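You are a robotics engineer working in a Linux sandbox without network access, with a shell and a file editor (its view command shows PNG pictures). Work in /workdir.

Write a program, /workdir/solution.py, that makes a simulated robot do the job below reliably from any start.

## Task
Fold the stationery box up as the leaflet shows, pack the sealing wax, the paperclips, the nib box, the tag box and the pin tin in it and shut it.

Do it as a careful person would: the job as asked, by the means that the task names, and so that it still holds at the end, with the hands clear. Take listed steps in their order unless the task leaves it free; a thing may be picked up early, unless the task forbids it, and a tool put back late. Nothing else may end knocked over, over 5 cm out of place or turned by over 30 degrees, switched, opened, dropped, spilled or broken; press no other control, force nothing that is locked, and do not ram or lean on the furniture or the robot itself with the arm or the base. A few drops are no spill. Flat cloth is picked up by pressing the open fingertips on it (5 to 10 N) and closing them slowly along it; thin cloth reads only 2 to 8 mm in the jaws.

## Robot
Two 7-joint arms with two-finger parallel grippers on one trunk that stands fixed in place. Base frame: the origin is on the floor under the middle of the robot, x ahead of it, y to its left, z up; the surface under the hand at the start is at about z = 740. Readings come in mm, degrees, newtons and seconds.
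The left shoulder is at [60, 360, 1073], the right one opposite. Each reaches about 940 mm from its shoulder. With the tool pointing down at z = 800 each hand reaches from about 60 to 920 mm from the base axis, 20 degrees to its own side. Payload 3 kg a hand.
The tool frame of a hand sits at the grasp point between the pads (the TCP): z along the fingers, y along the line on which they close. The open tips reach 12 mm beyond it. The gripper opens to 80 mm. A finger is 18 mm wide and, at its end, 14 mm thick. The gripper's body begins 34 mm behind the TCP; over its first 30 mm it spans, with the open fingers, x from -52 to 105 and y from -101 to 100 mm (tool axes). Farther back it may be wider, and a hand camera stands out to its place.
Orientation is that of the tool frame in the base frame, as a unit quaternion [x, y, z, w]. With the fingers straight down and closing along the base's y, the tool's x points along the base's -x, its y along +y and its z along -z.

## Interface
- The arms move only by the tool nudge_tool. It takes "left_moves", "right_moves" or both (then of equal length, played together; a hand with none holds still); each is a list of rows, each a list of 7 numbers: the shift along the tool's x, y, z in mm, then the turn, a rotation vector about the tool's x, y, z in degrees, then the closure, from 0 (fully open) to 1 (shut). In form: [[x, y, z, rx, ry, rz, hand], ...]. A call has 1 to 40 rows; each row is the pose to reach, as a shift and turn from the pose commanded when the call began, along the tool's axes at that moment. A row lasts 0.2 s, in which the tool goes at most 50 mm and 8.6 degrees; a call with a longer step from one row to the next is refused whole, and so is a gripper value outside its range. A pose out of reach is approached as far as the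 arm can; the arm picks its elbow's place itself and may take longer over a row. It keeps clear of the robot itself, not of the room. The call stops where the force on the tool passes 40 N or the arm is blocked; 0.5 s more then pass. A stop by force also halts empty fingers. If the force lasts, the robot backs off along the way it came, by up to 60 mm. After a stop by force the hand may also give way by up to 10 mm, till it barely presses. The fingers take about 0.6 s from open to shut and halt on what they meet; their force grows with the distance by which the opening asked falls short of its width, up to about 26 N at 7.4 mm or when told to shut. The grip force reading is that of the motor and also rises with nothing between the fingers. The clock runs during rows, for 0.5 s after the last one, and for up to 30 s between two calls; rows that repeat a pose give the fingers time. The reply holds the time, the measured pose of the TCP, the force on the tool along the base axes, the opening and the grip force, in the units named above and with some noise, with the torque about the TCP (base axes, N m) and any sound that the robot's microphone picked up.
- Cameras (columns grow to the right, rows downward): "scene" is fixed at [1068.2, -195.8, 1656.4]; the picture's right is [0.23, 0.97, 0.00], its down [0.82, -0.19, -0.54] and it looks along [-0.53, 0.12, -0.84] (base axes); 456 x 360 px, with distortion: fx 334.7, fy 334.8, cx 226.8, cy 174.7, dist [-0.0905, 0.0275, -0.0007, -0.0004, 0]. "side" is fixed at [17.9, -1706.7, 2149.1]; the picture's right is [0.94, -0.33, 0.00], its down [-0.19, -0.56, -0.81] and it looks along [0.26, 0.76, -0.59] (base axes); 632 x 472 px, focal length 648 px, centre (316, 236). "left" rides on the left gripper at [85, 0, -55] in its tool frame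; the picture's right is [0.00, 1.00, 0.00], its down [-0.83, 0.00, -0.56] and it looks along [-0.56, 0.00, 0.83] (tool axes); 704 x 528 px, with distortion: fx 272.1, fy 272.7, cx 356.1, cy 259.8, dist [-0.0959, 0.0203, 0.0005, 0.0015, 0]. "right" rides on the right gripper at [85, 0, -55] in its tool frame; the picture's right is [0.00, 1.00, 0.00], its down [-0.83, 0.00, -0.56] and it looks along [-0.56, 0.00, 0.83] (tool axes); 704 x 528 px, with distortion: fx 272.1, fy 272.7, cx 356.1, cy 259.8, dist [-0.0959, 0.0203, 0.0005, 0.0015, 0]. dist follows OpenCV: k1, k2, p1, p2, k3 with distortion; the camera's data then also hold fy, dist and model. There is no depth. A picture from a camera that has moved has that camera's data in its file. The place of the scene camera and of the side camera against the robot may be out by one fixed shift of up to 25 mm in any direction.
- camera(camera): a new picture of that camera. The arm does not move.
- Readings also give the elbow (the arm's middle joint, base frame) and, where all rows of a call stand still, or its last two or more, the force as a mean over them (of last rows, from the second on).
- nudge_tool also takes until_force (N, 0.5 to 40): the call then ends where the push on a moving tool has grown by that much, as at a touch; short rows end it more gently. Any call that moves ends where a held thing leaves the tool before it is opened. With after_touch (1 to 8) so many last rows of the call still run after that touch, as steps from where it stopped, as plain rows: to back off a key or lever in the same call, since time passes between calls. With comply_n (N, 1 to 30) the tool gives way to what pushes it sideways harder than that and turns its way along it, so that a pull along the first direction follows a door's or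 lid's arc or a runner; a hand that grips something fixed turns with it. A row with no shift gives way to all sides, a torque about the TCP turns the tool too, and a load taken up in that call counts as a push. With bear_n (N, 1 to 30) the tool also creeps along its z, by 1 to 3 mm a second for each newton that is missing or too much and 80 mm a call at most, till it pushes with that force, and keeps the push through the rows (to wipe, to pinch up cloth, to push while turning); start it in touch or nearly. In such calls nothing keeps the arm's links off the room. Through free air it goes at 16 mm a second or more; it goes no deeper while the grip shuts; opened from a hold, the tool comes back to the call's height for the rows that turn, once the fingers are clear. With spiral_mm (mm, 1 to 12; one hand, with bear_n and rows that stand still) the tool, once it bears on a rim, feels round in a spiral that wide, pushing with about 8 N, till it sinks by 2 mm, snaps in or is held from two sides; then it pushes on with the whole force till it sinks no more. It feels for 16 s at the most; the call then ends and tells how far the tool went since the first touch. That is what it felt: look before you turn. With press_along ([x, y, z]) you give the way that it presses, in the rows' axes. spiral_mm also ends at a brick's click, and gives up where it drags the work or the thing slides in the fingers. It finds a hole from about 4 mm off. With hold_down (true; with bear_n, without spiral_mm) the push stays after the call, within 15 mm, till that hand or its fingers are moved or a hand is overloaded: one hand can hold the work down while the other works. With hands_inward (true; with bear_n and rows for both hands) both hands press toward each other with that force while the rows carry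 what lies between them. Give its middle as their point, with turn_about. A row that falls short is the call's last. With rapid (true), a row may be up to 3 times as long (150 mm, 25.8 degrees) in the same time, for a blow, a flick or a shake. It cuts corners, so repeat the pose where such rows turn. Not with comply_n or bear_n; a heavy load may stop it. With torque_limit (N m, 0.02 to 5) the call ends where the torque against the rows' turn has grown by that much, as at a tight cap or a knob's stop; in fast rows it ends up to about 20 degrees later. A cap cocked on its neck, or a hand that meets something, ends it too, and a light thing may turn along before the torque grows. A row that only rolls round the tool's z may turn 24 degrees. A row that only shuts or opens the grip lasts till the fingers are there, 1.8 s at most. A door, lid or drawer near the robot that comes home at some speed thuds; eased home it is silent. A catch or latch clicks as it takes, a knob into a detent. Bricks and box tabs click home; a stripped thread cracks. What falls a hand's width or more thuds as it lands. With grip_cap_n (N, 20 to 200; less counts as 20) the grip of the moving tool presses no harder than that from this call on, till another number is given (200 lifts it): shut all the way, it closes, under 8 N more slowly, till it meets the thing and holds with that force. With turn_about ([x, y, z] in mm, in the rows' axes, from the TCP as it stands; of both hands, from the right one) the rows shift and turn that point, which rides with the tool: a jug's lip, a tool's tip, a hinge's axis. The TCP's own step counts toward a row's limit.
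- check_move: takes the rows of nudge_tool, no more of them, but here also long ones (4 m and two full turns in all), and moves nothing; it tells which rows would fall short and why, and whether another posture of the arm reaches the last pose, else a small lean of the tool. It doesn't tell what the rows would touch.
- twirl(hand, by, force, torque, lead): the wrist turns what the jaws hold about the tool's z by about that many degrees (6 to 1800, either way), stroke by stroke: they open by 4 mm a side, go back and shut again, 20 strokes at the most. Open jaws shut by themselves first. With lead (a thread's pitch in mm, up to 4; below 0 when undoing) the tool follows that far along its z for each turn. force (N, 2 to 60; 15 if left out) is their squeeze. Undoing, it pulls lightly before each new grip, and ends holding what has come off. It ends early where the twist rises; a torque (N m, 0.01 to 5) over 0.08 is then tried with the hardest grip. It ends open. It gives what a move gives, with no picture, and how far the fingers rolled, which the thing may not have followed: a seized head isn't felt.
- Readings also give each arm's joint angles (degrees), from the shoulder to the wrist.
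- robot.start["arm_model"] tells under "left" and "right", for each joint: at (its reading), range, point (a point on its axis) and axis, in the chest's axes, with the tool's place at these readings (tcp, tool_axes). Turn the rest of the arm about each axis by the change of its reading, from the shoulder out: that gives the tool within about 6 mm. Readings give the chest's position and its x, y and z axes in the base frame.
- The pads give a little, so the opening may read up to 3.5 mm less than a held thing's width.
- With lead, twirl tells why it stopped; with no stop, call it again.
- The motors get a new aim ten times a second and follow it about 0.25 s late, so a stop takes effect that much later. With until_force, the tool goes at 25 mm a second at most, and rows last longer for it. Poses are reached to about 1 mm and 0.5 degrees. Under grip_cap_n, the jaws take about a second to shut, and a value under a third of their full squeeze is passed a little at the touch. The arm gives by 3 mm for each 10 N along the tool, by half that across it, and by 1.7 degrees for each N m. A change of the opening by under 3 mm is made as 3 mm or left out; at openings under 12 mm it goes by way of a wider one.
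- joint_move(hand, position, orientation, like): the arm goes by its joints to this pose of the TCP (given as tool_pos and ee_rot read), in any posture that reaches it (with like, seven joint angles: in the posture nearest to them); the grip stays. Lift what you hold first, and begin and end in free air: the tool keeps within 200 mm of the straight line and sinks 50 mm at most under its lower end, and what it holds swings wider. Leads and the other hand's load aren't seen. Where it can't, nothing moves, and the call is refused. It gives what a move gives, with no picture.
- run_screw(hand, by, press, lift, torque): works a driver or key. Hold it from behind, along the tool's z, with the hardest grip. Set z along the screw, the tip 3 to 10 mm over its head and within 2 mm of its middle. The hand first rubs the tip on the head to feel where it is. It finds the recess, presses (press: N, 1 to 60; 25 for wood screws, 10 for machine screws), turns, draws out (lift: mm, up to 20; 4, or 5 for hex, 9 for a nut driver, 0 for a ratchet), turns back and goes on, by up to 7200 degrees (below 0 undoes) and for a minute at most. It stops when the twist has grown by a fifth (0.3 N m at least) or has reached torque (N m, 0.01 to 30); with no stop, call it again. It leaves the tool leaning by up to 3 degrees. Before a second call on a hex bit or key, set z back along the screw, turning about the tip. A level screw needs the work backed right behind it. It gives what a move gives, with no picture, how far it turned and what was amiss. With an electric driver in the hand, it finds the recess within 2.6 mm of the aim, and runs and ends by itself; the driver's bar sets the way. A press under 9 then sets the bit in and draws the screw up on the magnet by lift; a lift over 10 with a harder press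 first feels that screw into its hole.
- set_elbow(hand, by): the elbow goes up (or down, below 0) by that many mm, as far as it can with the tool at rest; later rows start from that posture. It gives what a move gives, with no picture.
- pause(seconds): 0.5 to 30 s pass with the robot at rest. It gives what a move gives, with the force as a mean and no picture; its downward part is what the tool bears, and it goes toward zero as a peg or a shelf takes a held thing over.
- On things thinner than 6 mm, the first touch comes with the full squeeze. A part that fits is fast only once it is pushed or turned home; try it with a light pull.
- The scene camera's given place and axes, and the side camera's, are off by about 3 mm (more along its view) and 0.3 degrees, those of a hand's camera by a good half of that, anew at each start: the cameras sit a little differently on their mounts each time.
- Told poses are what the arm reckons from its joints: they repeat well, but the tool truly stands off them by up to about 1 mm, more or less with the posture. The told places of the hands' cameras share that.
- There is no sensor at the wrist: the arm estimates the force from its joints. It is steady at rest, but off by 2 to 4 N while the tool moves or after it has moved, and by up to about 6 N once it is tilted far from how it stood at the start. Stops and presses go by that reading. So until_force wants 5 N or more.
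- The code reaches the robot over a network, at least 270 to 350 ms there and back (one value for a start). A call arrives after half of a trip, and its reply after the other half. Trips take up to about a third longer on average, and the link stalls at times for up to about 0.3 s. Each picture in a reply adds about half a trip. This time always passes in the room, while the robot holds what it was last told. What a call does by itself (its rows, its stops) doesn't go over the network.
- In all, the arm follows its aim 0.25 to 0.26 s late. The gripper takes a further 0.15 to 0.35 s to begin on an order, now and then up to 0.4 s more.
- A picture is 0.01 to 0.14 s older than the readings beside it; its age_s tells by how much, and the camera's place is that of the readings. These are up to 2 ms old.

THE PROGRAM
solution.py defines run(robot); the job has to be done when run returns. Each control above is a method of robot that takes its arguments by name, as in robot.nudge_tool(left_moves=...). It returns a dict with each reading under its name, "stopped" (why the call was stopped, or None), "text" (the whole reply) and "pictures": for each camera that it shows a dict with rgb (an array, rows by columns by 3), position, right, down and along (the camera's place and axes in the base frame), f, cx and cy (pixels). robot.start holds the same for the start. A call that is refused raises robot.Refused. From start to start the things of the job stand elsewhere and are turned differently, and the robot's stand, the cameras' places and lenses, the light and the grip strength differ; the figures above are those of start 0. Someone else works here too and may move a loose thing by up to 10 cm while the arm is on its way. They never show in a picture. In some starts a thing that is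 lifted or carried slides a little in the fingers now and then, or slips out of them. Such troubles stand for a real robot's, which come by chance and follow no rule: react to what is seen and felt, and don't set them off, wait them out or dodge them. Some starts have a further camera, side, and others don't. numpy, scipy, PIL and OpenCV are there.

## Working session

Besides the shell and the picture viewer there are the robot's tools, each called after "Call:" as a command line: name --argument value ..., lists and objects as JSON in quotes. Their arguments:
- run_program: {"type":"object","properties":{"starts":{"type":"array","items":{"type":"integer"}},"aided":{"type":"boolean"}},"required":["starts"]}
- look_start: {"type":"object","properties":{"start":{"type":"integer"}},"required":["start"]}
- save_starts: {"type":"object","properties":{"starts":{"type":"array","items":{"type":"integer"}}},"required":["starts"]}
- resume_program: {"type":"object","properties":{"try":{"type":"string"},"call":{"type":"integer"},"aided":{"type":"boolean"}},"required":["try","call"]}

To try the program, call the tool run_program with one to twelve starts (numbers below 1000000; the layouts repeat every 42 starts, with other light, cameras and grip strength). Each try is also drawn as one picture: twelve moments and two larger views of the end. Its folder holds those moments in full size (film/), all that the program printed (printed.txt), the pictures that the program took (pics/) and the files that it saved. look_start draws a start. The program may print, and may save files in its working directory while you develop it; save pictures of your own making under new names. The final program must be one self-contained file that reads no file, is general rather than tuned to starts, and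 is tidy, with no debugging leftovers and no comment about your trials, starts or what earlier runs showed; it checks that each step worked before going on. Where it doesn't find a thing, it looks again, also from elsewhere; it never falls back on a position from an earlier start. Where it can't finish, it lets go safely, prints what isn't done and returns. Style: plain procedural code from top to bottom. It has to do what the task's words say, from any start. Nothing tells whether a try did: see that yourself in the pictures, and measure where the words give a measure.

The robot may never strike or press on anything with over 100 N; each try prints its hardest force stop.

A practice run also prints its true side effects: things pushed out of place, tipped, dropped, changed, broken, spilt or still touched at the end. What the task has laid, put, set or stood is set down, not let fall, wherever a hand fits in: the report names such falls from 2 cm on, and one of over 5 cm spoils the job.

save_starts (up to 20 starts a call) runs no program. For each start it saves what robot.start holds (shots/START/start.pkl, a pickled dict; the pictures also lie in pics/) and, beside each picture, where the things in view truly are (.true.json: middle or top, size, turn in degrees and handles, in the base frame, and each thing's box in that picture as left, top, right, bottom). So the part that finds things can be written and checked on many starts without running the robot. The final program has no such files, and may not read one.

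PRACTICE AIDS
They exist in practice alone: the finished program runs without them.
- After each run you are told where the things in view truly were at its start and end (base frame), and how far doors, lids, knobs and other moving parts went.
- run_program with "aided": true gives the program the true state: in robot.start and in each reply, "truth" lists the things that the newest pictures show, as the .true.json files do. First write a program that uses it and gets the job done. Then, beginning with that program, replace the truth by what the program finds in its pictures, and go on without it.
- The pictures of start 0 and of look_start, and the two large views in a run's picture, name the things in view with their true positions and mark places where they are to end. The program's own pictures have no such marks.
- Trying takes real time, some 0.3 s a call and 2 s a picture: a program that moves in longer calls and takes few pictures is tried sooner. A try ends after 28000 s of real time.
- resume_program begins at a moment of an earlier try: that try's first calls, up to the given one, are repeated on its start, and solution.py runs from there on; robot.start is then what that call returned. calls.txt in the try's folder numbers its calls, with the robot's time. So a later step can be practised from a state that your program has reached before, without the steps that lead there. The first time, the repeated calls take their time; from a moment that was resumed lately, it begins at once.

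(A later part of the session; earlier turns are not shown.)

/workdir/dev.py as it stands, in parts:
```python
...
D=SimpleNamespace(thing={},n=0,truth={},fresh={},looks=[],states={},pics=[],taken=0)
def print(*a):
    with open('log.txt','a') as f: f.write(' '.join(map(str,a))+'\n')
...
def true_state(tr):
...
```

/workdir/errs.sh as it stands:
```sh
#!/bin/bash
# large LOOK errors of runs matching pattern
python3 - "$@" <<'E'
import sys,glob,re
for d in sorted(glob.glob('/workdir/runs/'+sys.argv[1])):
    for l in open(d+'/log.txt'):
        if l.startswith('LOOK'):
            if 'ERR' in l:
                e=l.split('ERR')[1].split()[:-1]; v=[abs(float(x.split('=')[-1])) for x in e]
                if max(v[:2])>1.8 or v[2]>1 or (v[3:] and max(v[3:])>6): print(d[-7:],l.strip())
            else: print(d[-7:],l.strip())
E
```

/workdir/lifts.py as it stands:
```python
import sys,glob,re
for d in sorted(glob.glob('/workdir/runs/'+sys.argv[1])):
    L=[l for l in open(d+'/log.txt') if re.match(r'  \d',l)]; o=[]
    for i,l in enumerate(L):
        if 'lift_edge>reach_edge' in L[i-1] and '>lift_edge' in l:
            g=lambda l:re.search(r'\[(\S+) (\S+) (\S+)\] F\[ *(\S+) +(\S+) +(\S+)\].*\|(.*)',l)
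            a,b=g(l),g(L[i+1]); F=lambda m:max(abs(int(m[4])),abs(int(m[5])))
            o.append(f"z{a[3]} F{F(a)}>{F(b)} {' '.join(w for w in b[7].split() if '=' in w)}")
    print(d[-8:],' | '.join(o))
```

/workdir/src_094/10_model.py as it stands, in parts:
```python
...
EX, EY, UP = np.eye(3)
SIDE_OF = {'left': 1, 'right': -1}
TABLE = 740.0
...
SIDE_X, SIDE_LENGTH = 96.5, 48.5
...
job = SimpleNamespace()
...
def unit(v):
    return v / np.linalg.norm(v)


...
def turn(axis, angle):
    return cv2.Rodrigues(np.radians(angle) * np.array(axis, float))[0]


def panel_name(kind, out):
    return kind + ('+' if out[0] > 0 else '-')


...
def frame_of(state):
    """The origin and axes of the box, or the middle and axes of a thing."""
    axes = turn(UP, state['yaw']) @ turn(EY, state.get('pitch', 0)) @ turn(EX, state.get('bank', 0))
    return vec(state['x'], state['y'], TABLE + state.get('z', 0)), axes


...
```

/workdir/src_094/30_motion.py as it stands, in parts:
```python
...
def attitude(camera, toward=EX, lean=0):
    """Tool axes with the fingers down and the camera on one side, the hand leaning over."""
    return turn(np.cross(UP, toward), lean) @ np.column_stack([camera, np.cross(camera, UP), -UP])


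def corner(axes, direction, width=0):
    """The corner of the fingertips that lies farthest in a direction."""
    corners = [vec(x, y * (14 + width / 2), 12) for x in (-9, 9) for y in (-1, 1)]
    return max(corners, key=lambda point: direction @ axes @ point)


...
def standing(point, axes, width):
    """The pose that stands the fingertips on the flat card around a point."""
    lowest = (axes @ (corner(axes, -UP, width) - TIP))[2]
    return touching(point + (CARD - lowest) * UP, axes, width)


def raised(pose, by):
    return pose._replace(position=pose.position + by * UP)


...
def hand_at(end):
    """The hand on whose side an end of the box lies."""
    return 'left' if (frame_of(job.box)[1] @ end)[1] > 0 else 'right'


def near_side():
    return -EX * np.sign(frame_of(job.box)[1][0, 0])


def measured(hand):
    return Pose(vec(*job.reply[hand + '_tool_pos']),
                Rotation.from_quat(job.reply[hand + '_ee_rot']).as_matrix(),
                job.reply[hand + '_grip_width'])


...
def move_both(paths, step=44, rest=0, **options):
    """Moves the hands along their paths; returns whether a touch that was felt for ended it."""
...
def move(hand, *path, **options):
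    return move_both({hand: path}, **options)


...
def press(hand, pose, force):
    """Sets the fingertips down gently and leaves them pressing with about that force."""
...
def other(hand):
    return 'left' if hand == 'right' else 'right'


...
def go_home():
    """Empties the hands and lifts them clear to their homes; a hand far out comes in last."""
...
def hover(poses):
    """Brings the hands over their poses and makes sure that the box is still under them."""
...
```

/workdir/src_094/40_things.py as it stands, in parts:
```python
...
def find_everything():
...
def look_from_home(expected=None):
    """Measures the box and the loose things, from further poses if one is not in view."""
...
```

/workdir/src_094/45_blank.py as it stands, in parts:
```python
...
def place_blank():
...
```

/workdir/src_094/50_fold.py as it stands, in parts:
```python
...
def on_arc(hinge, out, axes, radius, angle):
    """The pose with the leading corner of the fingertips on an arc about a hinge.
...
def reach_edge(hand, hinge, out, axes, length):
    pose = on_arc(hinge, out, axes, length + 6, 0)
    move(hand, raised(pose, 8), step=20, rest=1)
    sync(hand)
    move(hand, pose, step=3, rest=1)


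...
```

View /workdir/pics/leaf5.png

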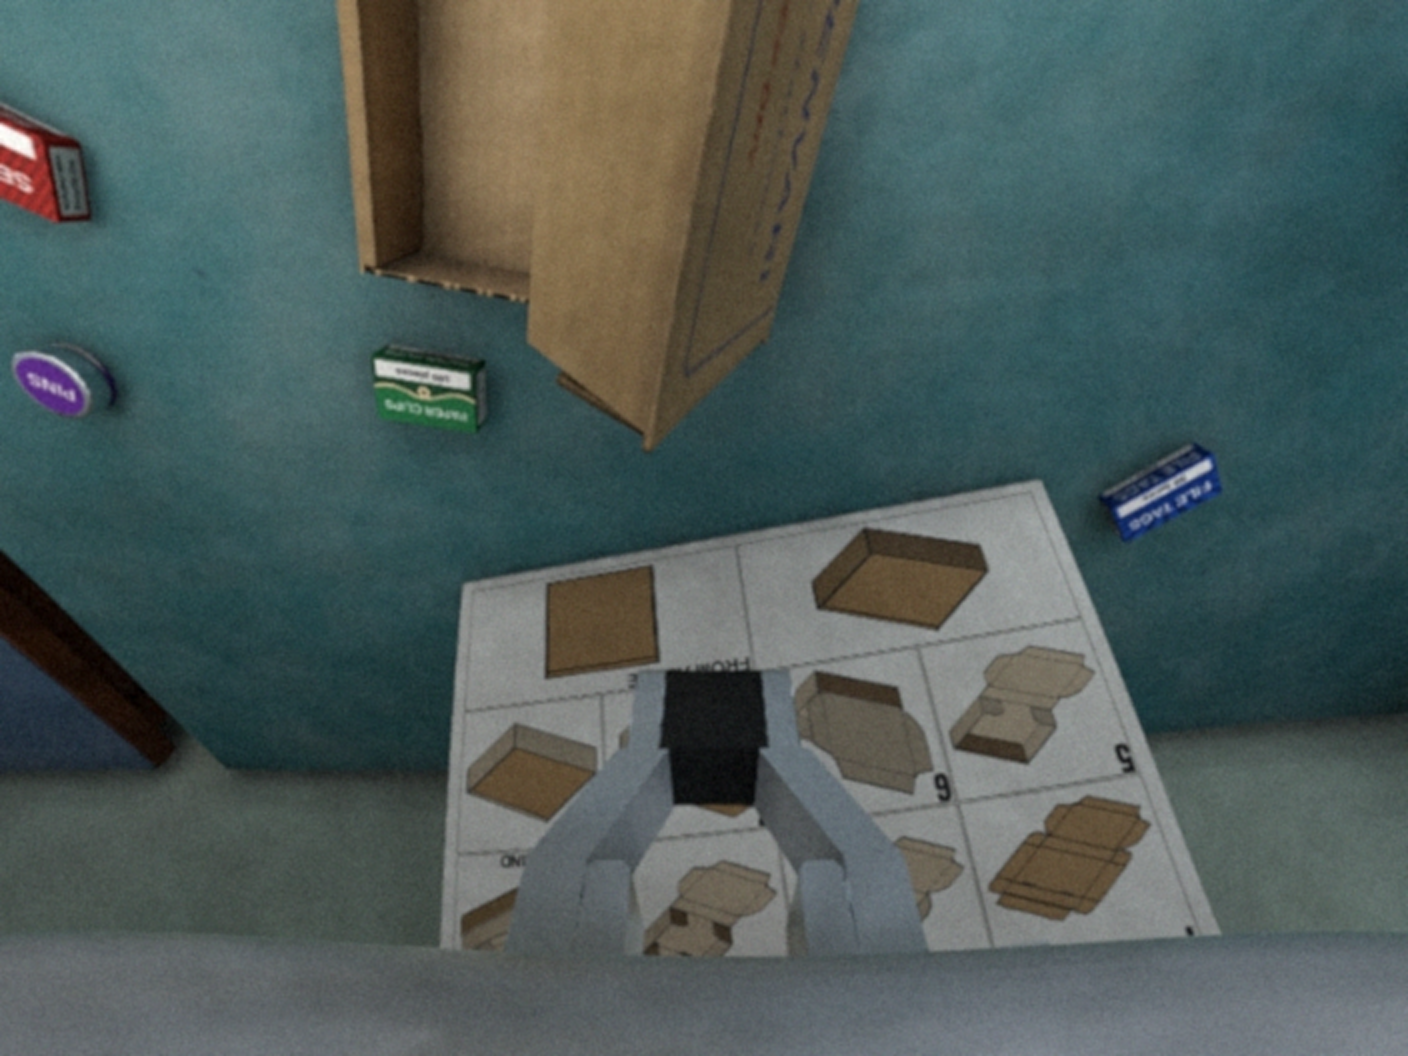

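```bash
cd /workdir && awk '/fold_wing|fold_up/{f=1} /click/{g=1} g&&n++<95' runs/094_start137/log.txt | cut -c1-175
```

```text
   ! 165 ['heard: click, click']
  166 418s lock_inner_wall>set_width |l [-0.9 -79.0 17.2] F[ 0  0 -2] w28 g0 | 
  167 424s look_from_home>go_home |l [34.8 -163.7 252.8] F[-1  0 -1] w80 |r [41.9 297.1 251.3] F[-1  1 -2] w79 | side+=89
  168 425s look_from_home>go_home |l [34.8 -163.7 252.8] F[-1  0 -1] w80 |r [41.9 297.0 251.2] F[-1  1 -2] w79 | 
LOOK 170 577.1 66.5 181.0 front=90 roll=80 inner=99 ERR -0.1 0.2 0.2 front=0 roll=0 inner=-0 0.7s
THINGS 170 paperclips [-207.6 465.9 10.0] yaw52 tilt0 err[5.0 -0.6 0.0 0.0] 0.5s
MARK 170 425s fold [-5 20  2] [23 -8  0]
  171 431s fold_up>hover |l [51.7 155.8 89.4] F[-1  0  1] w80 |r [-146.6 240.5 88.8] F[ 2  0 -1] | side-=89
LOOK 173 576.9 65.9 181.1 ERR -0.3 -0.5 0.3 0.2s
  174 435s fold_up>press |l [49.7 154.1 9.7] F[0 0 0] w80 | 
  175 438s fold_up>press |l [49.4 154.6 5.8] F[ 4 -6 19] w80 | 
  176 439s fold_up>press |l [49.4 154.6 5.7] F[ 5 -7 23] w80 | 
  177 442s lift_edge>reach_edge |r [-146.7 240.6 12.1] F[ 0  0 -1] | 
  178 443s lift_edge>reach_edge |r [-147.7 241.0 4.3] F[ 0  0 -2] | 
  179 445s fold_up>lift_edge |r [-138.1 243.1 5.9] F[-14   4  -2] | 578.7 64.9 -180.0 wing-=2
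  180 448s fold_up>lift_edge |r [-130.0 243.5 27.7] F[-9  6 -2] | 579.4 64.6 179.7 wing-=36
  181 449s fold_up>lift_edge |r [-144.1 240.7 32.3] F[ 1  2 -3] | wing-=13
LOOK 183 578.0 63.7 180.3 wing-=14 ERR -1.4 -1.0 0.6 wing-=1 0.6s
  184 453s fold_up>reach_edge |r [-147.2 240.1 12.5] F[-1  0 -1] | 
  185 455s fold_up>reach_edge |r [-147.5 240.8 4.4] F[-1  1  0] | 
  186 457s fold_wing>fold_up |r [-138.8 242.1 6.4] F[-12   0   0] | wing-=16
  187 463s fold_wing>fold_up |r [-72.4 241.1 16.8] F[-3  1  2] | wing-=160
  188 470s fold_up>wait |l [48.9 154.7 5.8] F[ 5 -5 24] w80 |r [-72.2 241.1 16.4] F[-3  1  1] | 
  189 472s fold_wing>fold_up |r [-143.4 240.9 33.3] F[ 1  0 -3] | wing-=95
  190 477s look_from_home>go_home |l [39.9 -165.9 253.4] F[-1  1 -2] w80 |r [38.6 293.4 252.1] F[ 1  0 -1] w80 | 
  191 478s look_from_home>go_home |l [39.9 -166.0 253.4] F[-1  1 -2] w80 |r [38.6 293.4 252.1] F[ 1  0 -2] w80 | 
LOOK 193 579.4 64.5 179.9 wing-=95 ERR 0.4 -0.2 -0.1 wing-=0 0.4s
MARK 193 478s fold [-5 20  2] [24 -9 -1]
  194 486s fold_up>hover |l [-21.3 115.3 86.2] F[ 0 -1  0] w80 |r [146.9 241.0 88.3] F[-1 -1 -2] | 
LOOK 196 578.2 64.8 179.7 ERR -1.1 0.2 0.0 0.2s
  197 490s fold_up>press |l [-20.1 115.2 7.6] F[-1  0  1] w80 | 
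  198 493s fold_up>press |l [-21.1 116.6 2.8] F[ 6 -5 21] w80 | 
  199 496s lift_edge>reach_edge |r [146.9 241.1 15.3] F[ 0 -1 -2] | 
  200 497s lift_edge>reach_edge |r [147.4 241.3 6.4] F[ 1 -1 -2] | 
  201 500s fold_up>lift_edge |r [135.6 242.0 6.4] F[9 2 0] | 581.3 63.1 180.0
  202 502s fold_up>lift_edge |r [129.0 242.5 26.3] F[ 8  1 -5] | 581.6 62.6 -179.7 wing+=25
  203 504s fold_up>lift_edge |r [144.1 241.1 35.1] F[-1  1 -2] | wing+=6
LOOK 205 580.3 63.0 180.4 wing+=11 ERR -1.4 0.3 0.1 wing+=5 0.4s
  206 507s fold_up>reach_edge |r [147.2 241.0 14.0] F[ 0  0 -2] | 
  207 509s fold_up>reach_edge |r [146.2 241.0 6.7] F[-1 -1 -2] | 
  208 511s fold_wing>fold_up |r [138.0 240.9 6.2] F[ 8  0 -1] | 
  209 517s fold_wing>fold_up |r [70.6 240.1 18.6] F[ 3 -1  2] | wing+=157
  210 523s fold_up>wait |l [-20.4 116.0 3.0] F[-4  0 18] w80 |r [70.5 240.1 18.5] F[ 2 -1  2] | 
  211 526s fold_wing>fold_up |r [143.5 241.5 36.0] F[-1 -1 -2] | wing+=93
  212 533s look_from_home>go_home |l [38.7 -167.0 252.1] F[ 0  0 -1] w80 |r [41.3 292.6 252.6] F[ 0  0 -2] w80 | 
  213 534s look_from_home>go_home |l [38.7 -166.9 252.0] F[ 0  0 -1] w80 |r [41.4 292.6 252.6] F[ 0  0 -2] w80 | 
LOOK 215 580.8 62.6 181.1 wing+=91 ERR 0.1 0.3 0.1 wing+=-2 0.6s
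THINGS 215 paperclips [-202.8 462.8 10.0] yaw45 tilt0 err[4.4 -1.2 0.0 0.0] 0.5s
MARK 215 534s fold [-6 21  2] [22 -7  0]
  216 540s fold_up>hover |l [-0.9 155.1 88.2] F[1 0 0] w80 |r [-15.0 337.8 89.2] F[1 1 0] | 
LOOK 218 580.9 62.0 181.0 ERR 0.2 -0.3 0.1 0.3s
  219 544s fold_up>press |l [-0.3 154.7 8.9] F[0 1 0] w80 | 
  220 547s fold_up>press |l [-0.6 154.9 4.8] F[ 3 -4 17] w80 | 
  221 549s fold_up>press |l [-0.5 154.9 4.7] F[ 5 -5 21] w80 | 
  222 551s lift_edge>reach_edge |r [-13.0 338.1 11.8] F[ 1  0 -1] | 
  223 553s lift_edge>reach_edge |r [-13.7 338.0 4.5] F[ 1  0 -1] | 
  224 555s fold_up>lift_edge |r [-14.1 330.5 4.3] F[ 2 15  2] | 
  225 558s fold_up>lift_edge |r [-13.9 322.0 26.9] F[ 0 13 -1] | flap=35
  226 559s fold_up>lift_edge |r [-13.2 334.3 33.5] F[ 1  0 -2] | flap=12
LOOK 228 578.8 62.6 181.6 flap=12 ERR -1.8 -0.3 0.4 flap=-0 0.4s
  229 563s fold_up>reach_edge |r [-13.2 337.4 11.5] F[ 1  1 -1] | 
  230 565s fold_up>reach_edge |r [-13.8 338.1 4.4] F[ 2 -1  0] | 
  231 567s fold_flap>fold_up |r [-14.4 330.6 5.0] F[ 1 10 -1] | 
  232 572s fold_flap>fold_up |r [-14.9 270.9 27.6] F[-1  4  2] | flap=135
  233 579s fold_up>wait |l [-1.4 155.2 4.6] F[ 4 -6 21] w80 |r [-14.9 270.8 27.4] F[-1  4  1] | 
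  234 581s fold_flap>fold_up |r [-15.0 335.0 33.5] F[ 1  0 -2] | flap=79
  235 587s look_from_home>go_home |l [34.8 -168.3 253.4] F[ 1  2 -1] w80 |r [45.1 292.8 253.2] F[ 1  0 -3] w80 | 
  236 588s look_from_home>go_home |l [34.8 -168.3 253.4] F[ 1  2 -1] w80 |r [45.8 292.4 253.2] F[ 0  0 -3] w80 | 
LOOK 238 580.6 63.2 181.2 flap=78 ERR 0.4 -0.0 0.2 flap=-1 0.5s
THINGS 238 paperclips [-203.6 464.3 10.0] yaw55 tilt0 err[5.6 -1.9 0.0 0.0] 0.5s
MARK 238 588s fold [-8 23  2] [21 -6  0]
  239 594s raise_back_wall>hover |l [97.0 -45.0 90.1] F[ 0  0 -1] w24 |r [0.7 304.7 88.8] F[-1 -1 -1] | 
LOOK 241 580.3 62.2 181.1 ERR -0.0 -1.0 -0.0 0.3s
  242 597s raise_back_wall>pinch |l [96.1 -46.3 68.4] F[1 0 0] w24 | 
  243 599s raise_back_wall>pinch |l [96.0 -46.4 33.1] F[1 0 0] w24 | 
  244 601s pinch>set_width |l [96.2 -46.4 33.0] F[1 0 1] w3 g24 | 
  245 603s raise_back_wall>lift_lid |r [91.8 237.7 88.3] F[ 1  0 -3] w32 | 
  246 605s lift_lid>pinch |r [92.1 237.6 50.5] F[ 1  0 -1] w32 | 
  247 607s lift_lid>pinch |r [91.8 237.9 15.8] F[ 0  0 -1] w32 | 
  248 609s pinch>set_width |r [91.9 238.0 15.8] F[ 0  0 -1] w3 g24 | wing+=90
  249 615s raise_back_wall>lift_lid |r [91.3 161.5 128.8] F[-1  6 -1] w3 | 580.7 64.8 -178.9 be+=86 lid=7
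  250 620s lift_lid>wait |l [96.0 -47.8 33.0] F[ 1 -2  0] w3 |r [91.4 160.8 128.9] F[0 6 0] w3 | 
  251 622s raise_back_wall>lift_lid |r [92.0 204.4 92.4] F[ 0 -2 -1] w3 | 580.2 62.3 -179.2 be+=84 lid=11
  252 624s lift_lid>set_width |r [91.9 204.9 92.4] F[ 1  1 -2] w32 g0 | lid=3
  253 628s raise_back_wall>lift_lid |r [-0.7 304.7 179.2] F[ 1  1 -1] | 
  254 631s attempt>raise_back_wall |r [-0.2 304.8 19.2] F[ 0  2 -1] | 
  255 640s attempt>raise_back_wall |r [0.6 78.2 172.5] F[ 1  2 -1] | 580.7 63.8 -178.9 lid=19
  256 642s attempt>raise_back_wall |r [0.0 42.3 171.5] F[ 0  1 -2] | lid=20
  257 648s attempt>raise_back_wall |r [0.1 267.3 66.7] F[-1  0 -2] | lid=6
  258 650s raise_back_wall>set_width |l [96.3 -46.5 33.0] F[ 0  1 -2] w24 g0 | 
  259 655s look_from_home>go_home |l [37.5 -168.7 253.9] F[ 0  1 -1] w80 |r [44.7 291.3 252.6] F[-1  1 -2] w80 | 
  260 656s look_from_home>go_home |l [37.7 -168.6 253.7] F[ 0  1 -1] w80 |r [44.6 291.2 252.7] F[-1  1 -2] w80 | 
  261 658s look_from_home>go_home | 
LOOK 263 580.6 63.5 181.1 back=37 lid=7 ERR -0.1 0.2 0.1 lid=1 0.6s
THINGS 263 paperclips [-203.4 462.6 10.0] yaw52 tilt0 err[4.8 -0.1 0.0 0.0] 0.5s
```

```bash
cd /workdir && ./errs.sh '094*' | cut -c1-150 | head -30; grep -B12 "not square" runs/094_start130/log.txt | cut -c1-170; cat > peaks.py <<'E'
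import sys,glob,re,numpy as np,collections
for d in sorted(glob.glob('runs/'+sys.argv[1])):
    P=[]
    for l in open(d+'/log.txt'):
        m=re.match(r'  (\d+) \d+s (\S+)',l)
        if m:
            for f in re.findall(r'F\[([^]]*)\]',l): P.append((round(np.linalg.norm(list(map(float,f.split())))),int(m[1]),m[2].split('>')[-1]))
    print(d[5:],[p for p in sorted(P)[::-1][:3] if p[0]>=int(sys.argv[2])])
E
python3 peaks.py '094*' 30; python3 lifts.py '094*' | cut -c1-200
```

```text
tart126 LOOK 207 560.1 -71.8 4.2 front=-5 roll=16 inner=1 ERR 0.0 0.1 -0.0 front=-6 roll=17 inner=1 0.7s
tart127 LOOK 156 604.6 73.0 178.6 side+=9 ERR 2.2 -0.4 -0.4 side+=-1 0.5s
tart127 LOOK 521 612.0 70.6 179.5 back=81 lid=64 ERR 0.2 0.3 0.2 back=-9 lid=-7 0.9s
tart129 LOOK 164 640.9 -70.9 3.9 side-=116 ERR 0.3 -1.1 0.2 side-=30 0.6s
tart129 LOOK 330 651.7 -66.4 4.2 flap=13 ERR 2.8 -0.0 0.3 flap=-1 0.4s
tart129 LOOK 383 647.6 -68.3 4.2 ERR -0.4 -2.2 0.1 0.7s
tart129 LOOK 440 647.9 -68.0 4.1 ERR -0.1 -1.9 -0.1 0.7s
tart130 LOOK 104 563.1 -69.8 -2.4 ERR 2.1 -0.4 0.3 0.2s
tart130 LOOK 124 567.6 -70.7 -1.3 side-=108 ERR -0.1 0.1 -0.2 side-=22 0.6s
tart130 LOOK 432 574.6 -66.7 -2.1 back=85 lid=58 ERR 1.5 0.7 0.6 back=-5 lid=-14 0.8s
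tart137 LOOK 402 581.2 62.9 182.4 back=92 lid=69 ERR 1.3 -1.0 1.1 back=2 lid=-3 0.8s
tart138 LOOK 127 571.4 -71.6 -5.1 side-=103 ERR -0.7 -0.2 -0.1 side-=17 0.5s
_start2 LOOK 435 565.7 70.3 -180.8 back=78 lid=63 ERR 1.6 -0.4 -0.2 back=-12 lid=-9 0.8s
LOOK 360 574.0 -67.1 -2.3 ERR 0.8 -0.3 -0.0 0.7s
SEEN 360 sealing wax [-36.7 0.4 11.8] yaw1 tilt0 err[0.4 -0.2 -0.2 0.0] 1.2s
MARK 360 855s down [17 -2  0] [ 31 -12  -1]
DO 360 pack left nib box [-51.1 421.8 9.0]
  361 860s pick>come_over |l [-50.1 422.7 206.4] F[-1 -2  1] w80 |r [-28.1 -164.0 253.0] F[ 0  2 -1] w80 | 
  363 863s pack>pick |l [-50.4 421.8 59.4] F[ 0 -1  2] w69 | 
  365 866s pack>pick |l [-51.3 422.1 43.9] F[1 0 0] w69 | 
   ~ 365 nib box free [631.0 365.0 9.0 0.0] was [540.0 356.0 9.0 0.0]
  366 868s pick>lower |l [-52.0 421.1 8.7] F[ 0 -1  1] w69 | 
  367 870s pick>lower |l [-51.8 421.8 4.6] F[ 1 -1  1] w69 | 
  368 874s pick>set_width |l [-52.0 422.1 4.3] F[ 1 -2  0] g0 | 
  369 876s pick>set_width |l [-52.0 422.2 4.3] F[ 1 -2  0] w69 g0 | 
A step broke off: the nib box is not square in the fingers.
094_start126 []
094_start127 []
094_start129 []
094_start130 []
094_start131 []
094_start137 []
094_start138 []
094_start2 []
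start126 z5.9 F10>8 side+=36 | z5.4 F10>1 side-=8 | z5.0 F13>2  | z4.4 F13>7 roll=45 inner=15 | z6.2 F10>7 wing+=36 | z5.8 F12>9 wing-=27 | z4.6 F16>12 flap=35
start127 z5.5 F12>7 side-=35 | z6.6 F10>8 side+=32 | z4.5 F15>7 roll=46 inner=15 | z4.7 F11>10 wing-=34 | z6.3 F10>3  | z6.2 F8>5 wing+=40 | z3.7 F11>10 flap=36
start129 z5.9 F14>9 side+=36 | z5.8 F6>2  | z4.5 F10>7 front=2 roll=43 inner=15 | z5.6 F11>8 wing+=35 | z5.6 F12>10 wing-=28 | z4.1 F17>13 flap=37
start130 z5.5 F13>8 side+=36 | z5.2 F11>7 side-=32 | z4.2 F13>7 front=2 roll=44 inner=16 | z5.3 F13>10 wing+=36 | z5.4 F10>8 lid=2 wing-=23 | z3.9 F14>10 flap=36
start131 z6.0 F11>8 side+=36 | z5.7 F8>2  | z4.1 F11>8 roll=45 inner=15 | z5.8 F11>8 wing+=37 | z5.6 F8>7 wing-=25 | z3.4 F15>9 flap=35
start137 z3.9 F10>9 side-=34 | z5.2 F9>8 side+=31 | z4.0 F13>8 front=2 roll=44 inner=15 | z5.9 F14>9 wing-=36 | z6.4 F9>8 wing+=25 | z4.3 F15>13 flap=35
start138 z5.5 F14>10 side+=36 | z6.7 F10>1 side-=2 | z4.3 F15>7 roll=46 inner=15 | z6.7 F12>6 wing+=37 | z6.2 F11>8 wing-=26 | z4.0 F16>14 flap=34
4_start2 z6.1 F12>10 side-=36 | z5.7 F8>4 side+=30 | z4.8 F15>5 roll=49 inner=15 | z5.6 F15>12 wing-=36 | z5.5 F12>6 wing+=25 | z4.3 F13>11 flap=34
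```

```bash
cd /workdir && grep -c "MARK.*fold" runs/094*/log.txt | tr '\n' ' '; for s in 131 138 130; do echo; awk '/MARK.* fold /{n++} n==1' runs/094_start$s/log.txt | grep -v "go_home\|hover\|THINGS" | cut -c1-150; done
```

```text
runs/094_start126/log.txt:11 runs/094_start127/log.txt:11 runs/094_start129/log.txt:10 runs/094_start130/log.txt:10 runs/094_start131/log.txt:10 runs/094_start137/log.txt:10 runs/094_start138/log.txt:10 runs/094_start2/log.txt:10 
MARK 138 264s fold [ 3 12  2] [-10  25   3]
LOOK 141 567.4 -72.4 0.3 ERR -1.0 -1.4 -0.1 0.2s
  142 275s fold_up>press |l [25.0 70.6 6.8] F[0 0 0] w80 | 
  143 278s fold_up>press |l [25.7 69.6 2.8] F[-5  4 19] w80 | 
  144 280s fold_up>press |l [25.8 69.4 2.8] F[-7  5 24] w80 | 
  145 282s lift_edge>reach_edge |r [-160.1 -52.3 14.5] F[ 0  0 -1] | 
  146 284s lift_edge>reach_edge |r [-160.5 -53.4 6.5] F[1 1 1] | 
  147 286s fold_up>lift_edge |r [-148.5 -53.7 5.7] F[-8 -3 -1] | 571.4 -72.2 0.5
  148 289s fold_up>lift_edge |r [-138.3 -53.1 33.1] F[ 2 -1 -1] | 
  149 290s fold_up>lift_edge |r [-155.4 -53.4 40.4] F[ 1  0 -2] | 
LOOK 151 571.1 -73.0 0.6 side-=5 ERR -1.1 -0.6 -0.2 side-=5 0.5s
  152 294s fold_up>reach_edge |r [-160.3 -53.2 14.6] F[-1 -1  1] | 
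  153 295s fold_up>reach_edge |r [-159.7 -53.0 6.1] F[ 1 -1 -2] | 
  154 297s fold_side>fold_up |r [-151.2 -52.9 6.4] F[-10  -2   0] | 
  155 303s fold_side>fold_up |r [-70.1 -52.8 26.6] F[-11  -4  16] | 573.6 -72.6 1.0 side-=145 fe-=-22 be-=-22
  156 310s fold_up>wait |l [25.9 69.3 2.9] F[ 3  0 19] w80 |r [-69.6 -52.9 25.8] F[-10  -3  16] | fe-=-26 be-=-28
  157 312s fold_side>fold_up |r [-155.1 -53.8 40.6] F[ 2 -1 -2] | side-=86 fe-=-11 be-=-13
LOOK 161 572.7 -73.2 0.8 side-=89 ERR 0.0 -0.9 -0.1 side-=3 0.6s

MARK 104 198s fold [-2 16  2] [ 0 15  2]
LOOK 107 567.3 -68.8 -5.7 ERR 0.3 1.0 -0.0 0.2s
  108 210s fold_up>press |l [25.0 70.3 6.8] F[ 0 -1  2] w80 | 
  109 213s fold_up>press |l [26.3 69.6 3.2] F[-7  3 19] w80 | 568.0 -70.4 -5.6
  110 215s fold_up>press |l [26.3 69.5 3.1] F[-8  4 24] w80 | 
  111 217s lift_edge>reach_edge |r [-161.4 -52.8 14.7] F[0 2 1] | 
  112 219s lift_edge>reach_edge |r [-160.0 -52.7 7.0] F[ 1  2 -1] | 
  113 221s fold_up>lift_edge |r [-148.3 -53.9 6.7] F[-10  -2   1] | 570.8 -71.0 -5.3
  114 224s fold_up>lift_edge |r [-137.3 -53.5 33.0] F[ 1  0 -1] | side-=2
  115 225s fold_up>lift_edge |r [-154.2 -53.3 40.1] F[ 2  2 -3] | 
LOOK 117 571.4 -70.1 -5.3 side-=6 ERR -0.4 1.3 -0.2 side-=4 0.4s
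  118 228s fold_up>reach_edge |r [-159.6 -52.7 14.7] F[1 1 0] | 
  119 230s fold_up>reach_edge |r [-159.9 -53.7 6.2] F[0 0 1] | 
  120 232s fold_side>fold_up |r [-150.5 -53.6 7.2] F[-10  -2  -1] | 573.0 -71.4 -5.0
  121 238s fold_side>fold_up |r [-70.3 -52.9 26.6] F[-11  -2  17] | side-=146 fe-=-23 be-=-23
  122 244s fold_up>wait |l [26.1 70.0 3.4] F[ 3  2 22] w80 |r [-69.6 -53.0 25.8] F[-9  1 18] | fe-=-26 be-=-30
  123 247s fold_side>fold_up |r [-155.0 -54.0 40.5] F[ 2  2 -1] | side-=86 fe-=-12 be-=-14
LOOK 127 571.4 -71.6 -5.1 side-=103 ERR -0.7 -0.2 -0.1 side-=17 0.5s

MARK 101 197s fold [10  5  0] [10  5  1]
LOOK 104 563.1 -69.8 -2.4 ERR 2.1 -0.4 0.3 0.2s
  105 208s fold_up>press |l [24.2 69.3 6.6] F[0 1 2] w80 | 
  106 211s fold_up>press |l [25.4 69.6 3.3] F[-6  3 20] w80 | 
  107 213s fold_up>press |l [25.4 69.5 3.2] F[-7  4 24] w80 | 
  108 215s lift_edge>reach_edge |r [-160.6 -53.7 14.4] F[0 1 1] | 
  109 217s lift_edge>reach_edge |r [-160.3 -52.5 5.3] F[0 0 2] | 
  110 219s fold_up>lift_edge |r [-149.6 -54.3 5.2] F[-11  -5   4] | 565.8 -70.4 -2.1
  111 222s fold_up>lift_edge |r [-140.9 -53.8 30.8] F[-7 -4 -1] | side-=32
  112 223s fold_up>lift_edge |r [-155.7 -52.8 39.7] F[0 0 0] | side-=10
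LOOK 114 567.5 -70.8 -1.7 side-=11 ERR 0.9 -0.6 0.0 side-=0 0.4s
  115 226s fold_up>reach_edge |r [-159.6 -52.5 12.4] F[0 0 1] | 
  116 228s fold_up>reach_edge |r [-159.6 -53.0 5.8] F[-1  1  1] | 
  117 230s fold_side>fold_up |r [-151.4 -53.7 6.3] F[-12  -1   2] | 568.2 -70.4 -1.5
  118 236s fold_side>fold_up |r [-70.4 -52.0 27.1] F[-11   2  18] | side-=145 fe-=-22 be-=-22
  119 242s fold_up>wait |l [26.2 70.1 3.4] F[ 5  1 19] w80 |r [-69.7 -51.9 26.4] F[-9  2 17] | side-=147 fe-=-26 be-=-29
  120 245s fold_side>fold_up |r [-155.6 -53.7 41.0] F[1 1 0] | side-=86 fe-=-12 be-=-13
LOOK 124 567.6 -70.7 -1.3 side-=108 ERR -0.1 0.1 -0.2 side-=22 0.6s
```

```bash
cd /workdir && cat > m_edge.py <<'E'
def main():
    find_everything(); place_blank()
    out=near_side(); panel=panel_name('side',out); hand=hand_at(-EY); holder=other(hand)
    V={'base':(0,0,23,8,.2),'out10':(10,0,23,8,.2),'in8':(-8,0,23,8,.2),'hard':(0,0,29,10,.2),'yaw+':(0,15,23,8,.2),'yaw-':(0,-12,23,8,.2),'out20':(20,0,23,8,.2)}
    for rep_ in range(2):
      for k,(lo,yaw,force,pre,h) in V.items():
        job.edge_height=h; t=-22*EY+lo*out
        cam=turn(UP,yaw*out[0])@near_side()
        axes=attitude(cam,unit(t),np.linalg.norm(t)); hinge=SIDE_X*out-66*EY; stance=(-25*out+70*EY,attitude(-out),80)
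        try:
            hover({holder:standing(*stance),hand:on_arc(hinge,out,axes,SIDE_LENGTH+6,0)})
            a0=true_state(D.fresh).get(panel)
            press(holder,standing(*stance),force)
            reach_edge(hand,hinge,out,axes,SIDE_LENGTH)
            move(hand,on_arc(hinge-pre*out,out,axes,SIDE_LENGTH,0),step=3,rest=1)
            m=measured(hand); z=(m.position+m.axes@corner(axes,-out-UP))[2]-TABLE; f=-frame_of(job.box)[1]@out@job.reply[hand+'_force']
            move(hand,*(on_arc(hinge-pre*out,out,axes,SIDE_LENGTH,a) for a in (4.5,9,13.5,17)),step=6,rest=1)
            print('TRY',k,f'z{z:.1f} F{-f:.0f}',a0,true_state(D.fresh).get(panel))
            move(hand,on_arc(hinge,out,axes,SIDE_LENGTH+12,20),step=10)
            move(hand,on_arc(hinge,out,axes,SIDE_LENGTH-10,25),on_arc(hinge,out,axes,SIDE_LENGTH-10,1),step=3,rest=3)
            move_both({h_:[raised(job.aim[h_],25)] for h_ in SIDE_OF},step=8)
        except Trouble as e: print('TRY',k,'trouble',str(e)[:80]); go_home()
      look_from_home(); place_blank()
E
./build.py main=m_edge.py
```

```text
(no output)
```

Call:
run_program --starts '[126,131,138,22]' --aided true

```text
start 126: the program ran to its end; ended at 556 s after 299 calls; force stops 2, the hardest at 41 N; side effects: none; picture: runs/095_start126/film.png
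truly, at the start (base frame, mm): stationery box middle [556.0, -35.0, 741.0], turned -8.0 degrees; sealing wax middle [571.0, -381.0, 749.0], turned -118.0 degrees; stationery box inside top [556.0, -33.0, 743.0], turned -8.0 degrees; paperclips middle [728.0, -227.0, 750.0], turned -100.0 degrees; nib box middle [554.0, 385.0, 749.0], turned 87.0 degrees; tag box middle [782.0, 302.0, 749.0], turned -51.0 degrees; pin tin middle [695.0, -416.0, 750.0], turned -120.0 degrees; stationery box left lid wing middle [477.0, 188.0, 741.0], turned to 0.0 degrees (shut 90.0, open 0.0); stationery box inner wall middle [532.0, -193.0, 741.0], turned to 0.0 degrees (shut 90.0, open 0.0); stationery box wall top middle [536.0, -166.0, 741.0], turned to -0.0 degrees (shut 90.0, open 0.0); stationery box lid middle [586.0, 169.0, 741.0], turned to 0.0 degrees (shut 90.0, open 0.0); stationery box lid flap middle [599.0, 264.0, 741.0], turned to 0.0 degrees (shut 90.0, open 0.0); stationery box front wall middle [540.0, -139.0, 741.0], turned to -0.0 degrees (shut 90.0, open 0.0); stationery box left back ear middle [452.0, 87.0, 741.0], turned to 0.0 degrees (shut 90.0, open 0.0); stationery box left front ear middle [421.0, -124.0, 741.0], turned to -0.0 degrees (shut 90.0, open 0.0); stationery box back wall middle [571.0, 70.0, 741.0], turned to -0.0 degrees (shut 90.0, open 0.0)
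truly, at the end (base frame, mm): stationery box middle [555.0, -71.0, 742.0], turned 6.0 degrees; sealing wax middle [570.0, -445.0, 749.0], turned -118.0 degrees; stationery box inside top [555.0, -69.0, 743.0], turned 6.0 degrees; paperclips middle [745.0, -261.0, 750.0], turned -101.0 degrees; nib box middle [554.0, 385.0, 749.0], turned 87.0 degrees; tag box middle [782.0, 302.0, 749.0], turned -51.0 degrees; pin tin middle [695.0, -416.0, 750.0], turned -120.0 degrees; stationery box lid flap middle [526.0, 230.0, 742.0], turned to 0.0 degrees (shut 90.0, open 0.0); stationery box inner wall middle [571.0, -230.0, 742.0], turned to -0.0 degrees (shut 90.0, open 0.0); stationery box wall top middle [568.0, -203.0, 742.0], turned to -0.0 degrees (shut 90.0, open 0.0); stationery box front wall middle [566.0, -176.0, 742.0], turned to 0.0 degrees (shut 90.0, open 0.0); stationery box lid middle [535.0, 135.0, 741.0], turned to 0.0 degrees (shut 90.0, open 0.0); stationery box left front ear middle [446.0, -189.0, 742.0], turned to 0.0 degrees (shut 90.0, open 0.0); stationery box right lid wing middle [645.0, 149.0, 742.0], turned to 0.0 degrees (shut 90.0, open 0.0); stationery box left lid wing middle [425.0, 127.0, 742.0], turned to 0.1 degrees (shut 90.0, open 0.0); stationery box right front ear middle [686.0, -166.0, 742.0], turned to 0.0 degrees (shut 90.0, open 0.0)
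truly, parts that move: stationery box left lid wing turns from 90 (shut) to 0 (open) degrees: 0 at the start, 0 to 0.1 on the way, 0.1 at the end; stationery box inner wall turns from 90 (shut) to 0 (open) degrees: 0 at the start, 0 to 0 on the way, -0 at the end; stationery box wall top turns from 90 (shut) to 0 (open) degrees: -0 at the start, -0 to -0 on the way, -0 at the end; stationery box lid turns from 90 (shut) to 0 (open) degrees: 0 at the start, 0 to 0 on the way, 0 at the end; stationery box lid flap turns from 90 (shut) to 0 (open) degrees: 0 at the start, 0 to 0 on the way, 0 at the end; stationery box front wall turns from 90 (shut) to 0 (open) degrees: -0 at the start, -0 to -0 on the way, 0 at the end; stationery box left back ear turns from 90 (shut) to 0 (open) degrees: 0 at the start, 0 to 0.1 on the way, 0.1 at the end; stationery box left front ear turns from 90 (shut) to 0 (open) degrees: -0 at the start, -0 to -0 on the way, 0 at the end

start 131: the program ran to its end; ended at 604 s after 306 calls; force stops 3, the hardest at 48 N; side effects: none; picture: runs/095_start131/film.png
truly, at the start (base frame, mm): stationery box middle [574.0, 23.0, 741.0], turned 18.0 degrees; sealing wax middle [609.0, -234.0, 749.0], turned -37.0 degrees; stationery box inside top [574.0, 24.0, 743.0], turned 18.0 degrees; paperclips middle [748.0, -189.0, 750.0], turned -106.0 degrees; nib box middle [440.0, 445.0, 749.0], turned 111.0 degrees; tag box middle [634.0, 399.0, 749.0], turned 85.0 degrees; pin tin middle [488.0, -332.0, 750.0], turned -88.0 degrees; stationery box lid middle [510.0, 219.0, 741.0], turned to 0.0 degrees (shut 90.0, open 0.0); stationery box inner wall middle [624.0, -129.0, 741.0], turned to 0.0 degrees (shut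 90.0, open 0.0); stationery box left lid wing middle [404.0, 187.0, 741.0], turned to 0.0 degrees (shut 90.0, open 0.0); stationery box wall top middle [616.0, -104.0, 741.0], turned to -0.0 degrees (shut 90.0, open 0.0); stationery box lid flap middle [480.0, 310.0, 741.0], turned to 0.0 degrees (shut 90.0, open 0.0); stationery box back wall middle [541.0, 123.0, 741.0], turned to -0.0 degrees (shut 90.0, open 0.0); stationery box left front ear middle [493.0, -117.0, 741.0], turned to -0.0 degrees (shut 90.0, open 0.0); stationery box front wall middle [607.0, -78.0, 741.0], turned to -0.0 degrees (shut 90.0, open 0.0); stationery box right lid wing middle [614.0, 256.0, 741.0], turned to 0.0 degrees (shut 90.0, open 0.0)
truly, at the end (base frame, mm): stationery box middle [567.0, -70.0, 742.0], turned 2.0 degrees; sealing wax middle [680.0, -344.0, 749.0], turned -37.0 degrees; stationery box inside top [567.0, -68.0, 743.0], turned 2.0 degrees; paperclips middle [776.0, -254.0, 750.0], turned -106.0 degrees; nib box middle [440.0, 445.0, 749.0], turned 111.0 degrees; tag box middle [634.0, 399.0, 749.0], turned 85.0 degrees; pin tin middle [488.0, -332.0, 750.0], turned -88.0 degrees; stationery box lid flap middle [557.0, 232.0, 742.0], turned to 0.0 degrees (shut 90.0, open 0.0); stationery box inner wall middle [572.0, -230.0, 742.0], turned to -0.0 degrees (shut 90.0, open 0.0); stationery box wall top middle [571.0, -203.0, 742.0], turned to -0.0 degrees (shut 90.0, open 0.0); stationery box front wall middle [570.0, -176.0, 742.0], turned to 0.0 degrees (shut 90.0, open 0.0); stationery box lid middle [560.0, 136.0, 741.0], turned to 0.0 degrees (shut 90.0, open 0.0); stationery box left front ear middle [450.0, -181.0, 742.0], turned to 0.0 degrees (shut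 90.0, open 0.0); stationery box left lid wing middle [450.0, 136.0, 742.0], turned to 0.0 degrees (shut 90.0, open 0.0); stationery box right lid wing middle [671.0, 143.0, 742.0], turned to 0.1 degrees (shut 90.0, open 0.0); stationery box right front ear middle [691.0, -173.0, 742.0], turned to 0.0 degrees (shut 90.0, open 0.0)
truly, parts that move: stationery box lid turns from 90 (shut) to 0 (open) degrees: 0 at the start, 0 to 0 on the way, 0 at the end; stationery box inner wall turns from 90 (shut) to 0 (open) degrees: 0 at the start, 0 to 0 on the way, -0 at the end; stationery box left lid wing turns from 90 (shut) to 0 (open) degrees: 0 at the start, 0 to 0 on the way, 0 at the end; stationery box wall top turns from 90 (shut) to 0 (open) degrees: -0 at the start, -0 to -0 on the way, -0 at the end; stationery box lid flap turns from 90 (shut) to 0 (open) degrees: 0 at the start, 0 to 0 on the way, 0 at the end; stationery box back wall turns from 90 (shut) to 0 (open) degrees: -0 at the start, -0.1 to -0 on the way, -0 at the end; stationery box left front ear turns from 90 (shut) to 0 (open) degrees: -0 at the start, -0 to -0 on the way, 0 at the end; stationery box front wall turns from 90 (shut) to 0 (open) degrees: -0 at the start, -0 to -0 on the way, 0 at the end

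start 138: the program ran to its end; ended at 569 s after 293 calls; force stops 0; side effects: none; picture: runs/095_start138/film.png
truly, at the start (base frame, mm): stationery box middle [602.0, -35.0, 741.0], turned 25.0 degrees; sealing wax middle [653.0, -352.0, 749.0], turned -84.0 degrees; stationery box inside top [601.0, -34.0, 743.0], turned 25.0 degrees; paperclips middle [451.0, -242.0, 750.0], turned -28.0 degrees; nib box middle [741.0, 333.0, 749.0], turned -87.0 degrees; tag box middle [657.0, 363.0, 749.0], turned 70.0 degrees; pin tin middle [465.0, -340.0, 750.0], turned 112.0 degrees; stationery box right lid wing middle [612.0, 201.0, 741.0], turned to 0.0 degrees (shut 90.0, open 0.0); stationery box right back ear middle [665.0, 111.0, 741.0], turned to 0.0 degrees (shut 90.0, open 0.0); stationery box lid middle [513.0, 151.0, 741.0], turned to -0.0 degrees (shut 90.0, open 0.0); stationery box left front ear middle [539.0, -184.0, 741.0], turned to -0.0 degrees (shut 90.0, open 0.0); stationery box lid flap middle [472.0, 238.0, 741.0], turned to 0.0 degrees (shut 90.0, open 0.0); stationery box back wall middle [556.0, 60.0, 741.0], turned to -0.0 degrees (shut 90.0, open 0.0); stationery box inner wall middle [670.0, -180.0, 741.0], turned to -0.0 degrees (shut 90.0, open 0.0); stationery box wall top middle [658.0, -156.0, 741.0], turned to -0.0 degrees (shut 90.0, open 0.0); stationery box right side middle [711.0, 16.0, 741.0], turned to 0.0 degrees (shut 90.0, open 0.0)
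truly, at the end (base frame, mm): stationery box middle [568.0, -69.0, 742.0], turned -4.0 degrees; sealing wax middle [653.0, -352.0, 749.0], turned -84.0 degrees; stationery box inside top [568.0, -68.0, 743.0], turned -4.0 degrees; paperclips middle [449.0, -430.0, 750.0], turned -28.0 degrees; nib box middle [741.0, 333.0, 749.0], turned -87.0 degrees; tag box middle [657.0, 363.0, 749.0], turned 70.0 degrees; pin tin middle [465.0, -340.0, 750.0], turned 112.0 degrees; stationery box inner wall middle [556.0, -229.0, 742.0], turned to -0.0 degrees (shut 90.0, open 0.0); stationery box wall top middle [558.0, -202.0, 742.0], turned to -0.0 degrees (shut 90.0, open 0.0); stationery box lid flap middle [590.0, 232.0, 742.0], turned to 0.0 degrees (shut 90.0, open 0.0); stationery box front wall middle [560.0, -175.0, 742.0], turned to 0.0 degrees (shut 90.0, open 0.0); stationery box lid middle [583.0, 136.0, 741.0], turned to 0.0 degrees (shut 90.0, open 0.0); stationery box left lid wing middle [473.0, 147.0, 742.0], turned to 0.0 degrees (shut 90.0, open 0.0); stationery box left front ear middle [440.0, -168.0, 742.0], turned to 0.0 degrees (shut 90.0, open 0.0); stationery box right front ear middle [681.0, -185.0, 742.0], turned to 0.0 degrees (shut 90.0, open 0.0); stationery box right lid wing middle [694.0, 131.0, 742.0], turned to 0.1 degrees (shut 90.0, open 0.0)
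truly, parts that move: stationery box right lid wing turns from 90 (shut) to 0 (open) degrees: 0 at the start, 0 to 0.1 on the way, 0.1 at the end; stationery box right back ear turns from 90 (shut) to 0 (open) degrees: 0 at the start, 0 to 0.1 on the way, 0 at the end; stationery box lid turns from 90 (shut) to 0 (open) degrees: -0 at the start, -0 to -0 on the way, 0 at the end; stationery box left front ear turns from 90 (shut) to 0 (open) degrees: -0 at the start, -0 to -0 on the way, 0 at the end; stationery box lid flap turns from 90 (shut) to 0 (open) degrees: 0 at the start, 0 to 0 on the way, 0 at the end; stationery box back wall turns from 90 (shut) to 0 (open) degrees: -0 at the start, -0 to -0 on the way, -0 at the end; stationery box inner wall turns from 90 (shut) to 0 (open) degrees: -0 at the start, -0 to -0 on the way, -0 at the end; stationery box wall top turns from 90 (shut) to 0 (open) degrees: -0 at the start, -0 to -0 on the way, -0 at the end

start 22: the program ran to its end; ended at 628 s after 329 calls; force stops 0; side effects: none; picture: runs/095_start22/film.png
truly, at the start (base frame, mm): stationery box middle [700.0, -35.0, 741.0], turned -12.0 degrees; sealing wax middle [564.0, -255.0, 749.0], turned 148.0 degrees; stationery box inside top [700.0, -33.0, 743.0], turned -12.0 degrees; paperclips middle [721.0, -416.0, 750.0], turned -105.0 degrees; nib box middle [564.0, 213.0, 749.0], turned -131.0 degrees; tag box middle [637.0, 330.0, 749.0], turned -32.0 degrees; pin tin middle [539.0, -340.0, 750.0], turned -161.0 degrees; stationery box inner wall middle [666.0, -191.0, 741.0], turned to 0.0 degrees (shut 90.0, open 0.0); stationery box left lid wing middle [636.0, 193.0, 741.0], turned to 0.0 degrees (shut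 90.0, open 0.0); stationery box wall top middle [672.0, -165.0, 741.0], turned to -0.0 degrees (shut 90.0, open 0.0); stationery box left back ear middle [604.0, 93.0, 741.0], turned to 0.0 degrees (shut 90.0, open 0.0); stationery box front wall middle [678.0, -138.0, 741.0], turned to -0.0 degrees (shut 90.0, open 0.0); stationery box left front ear middle [559.0, -114.0, 741.0], turned to -0.0 degrees (shut 90.0, open 0.0); stationery box lid middle [743.0, 167.0, 741.0], turned to 0.0 degrees (shut 90.0, open 0.0); stationery box right front ear middle [795.0, -165.0, 741.0], turned to -0.0 degrees (shut 90.0, open 0.0); stationery box lid flap middle [764.0, 261.0, 741.0], turned to 0.0 degrees (shut 90.0, open 0.0)
truly, at the end (base frame, mm): stationery box middle [629.0, -71.0, 742.0], turned -3.0 degrees; sealing wax middle [561.0, -441.0, 749.0], turned 148.0 degrees; stationery box inside top [629.0, -69.0, 743.0], turned -3.0 degrees; paperclips middle [721.0, -416.0, 750.0], turned -105.0 degrees; nib box middle [741.0, 344.0, 749.0], turned -131.0 degrees; tag box middle [635.0, 350.0, 749.0], turned -32.0 degrees; pin tin middle [539.0, -340.0, 750.0], turned -161.0 degrees; stationery box left front ear middle [504.0, -172.0, 742.0], turned to 0.0 degrees (shut 90.0, open 0.0); stationery box inner wall middle [622.0, -230.0, 742.0], turned to -0.0 degrees (shut 90.0, open 0.0); stationery box wall top middle [623.0, -204.0, 742.0], turned to -0.0 degrees (shut 90.0, open 0.0); stationery box left lid wing middle [529.0, 144.0, 742.0], turned to 0.1 degrees (shut 90.0, open 0.0); stationery box front wall middle [624.0, -176.0, 742.0], turned to 0.0 degrees (shut 90.0, open 0.0); stationery box lid flap middle [644.0, 231.0, 742.0], turned to 0.0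 degrees (shut 90.0, open 0.0); stationery box lid middle [639.0, 136.0, 741.0], turned to 0.0 degrees (shut 90.0, open 0.0); stationery box left side middle [509.0, -65.0, 742.0], turned to 0.0 degrees (shut 90.0, open 0.0); stationery box left back ear middle [514.0, 40.0, 742.0], turned to 0.1 degrees (shut 90.0, open 0.0)
truly, parts that move: stationery box inner wall turns from 90 (shut) to 0 (open) degrees: 0 at the start, 0 to 0 on the way, -0 at the end; stationery box left lid wing turns from 90 (shut) to 0 (open) degrees: 0 at the start, 0 to 0.1 on the way, 0.1 at the end; stationery box wall top turns from 90 (shut) to 0 (open) degrees: -0 at the start, -0 to -0 on the way, -0 at the end; stationery box left back ear turns from 90 (shut) to 0 (open) degrees: 0 at the start, 0 to 0.1 on the way, 0.1 at the end; stationery box front wall turns from 90 (shut) to 0 (open) degrees: -0 at the start, -0 to -0 on the way, 0 at the end; stationery box left front ear turns from 90 (shut) to 0 (open) degrees: -0 at the start, -0 to 0.1 on the way, 0 at the end; stationery box lid turns from 90 (shut) to 0 (open) degrees: 0 at the start, 0 to 0 on the way, 0 at the end; stationery box right front ear turns from 90 (shut) to 0 (open) degrees: -0 at the start, -0 to -0 on the way, 0 at the end
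```

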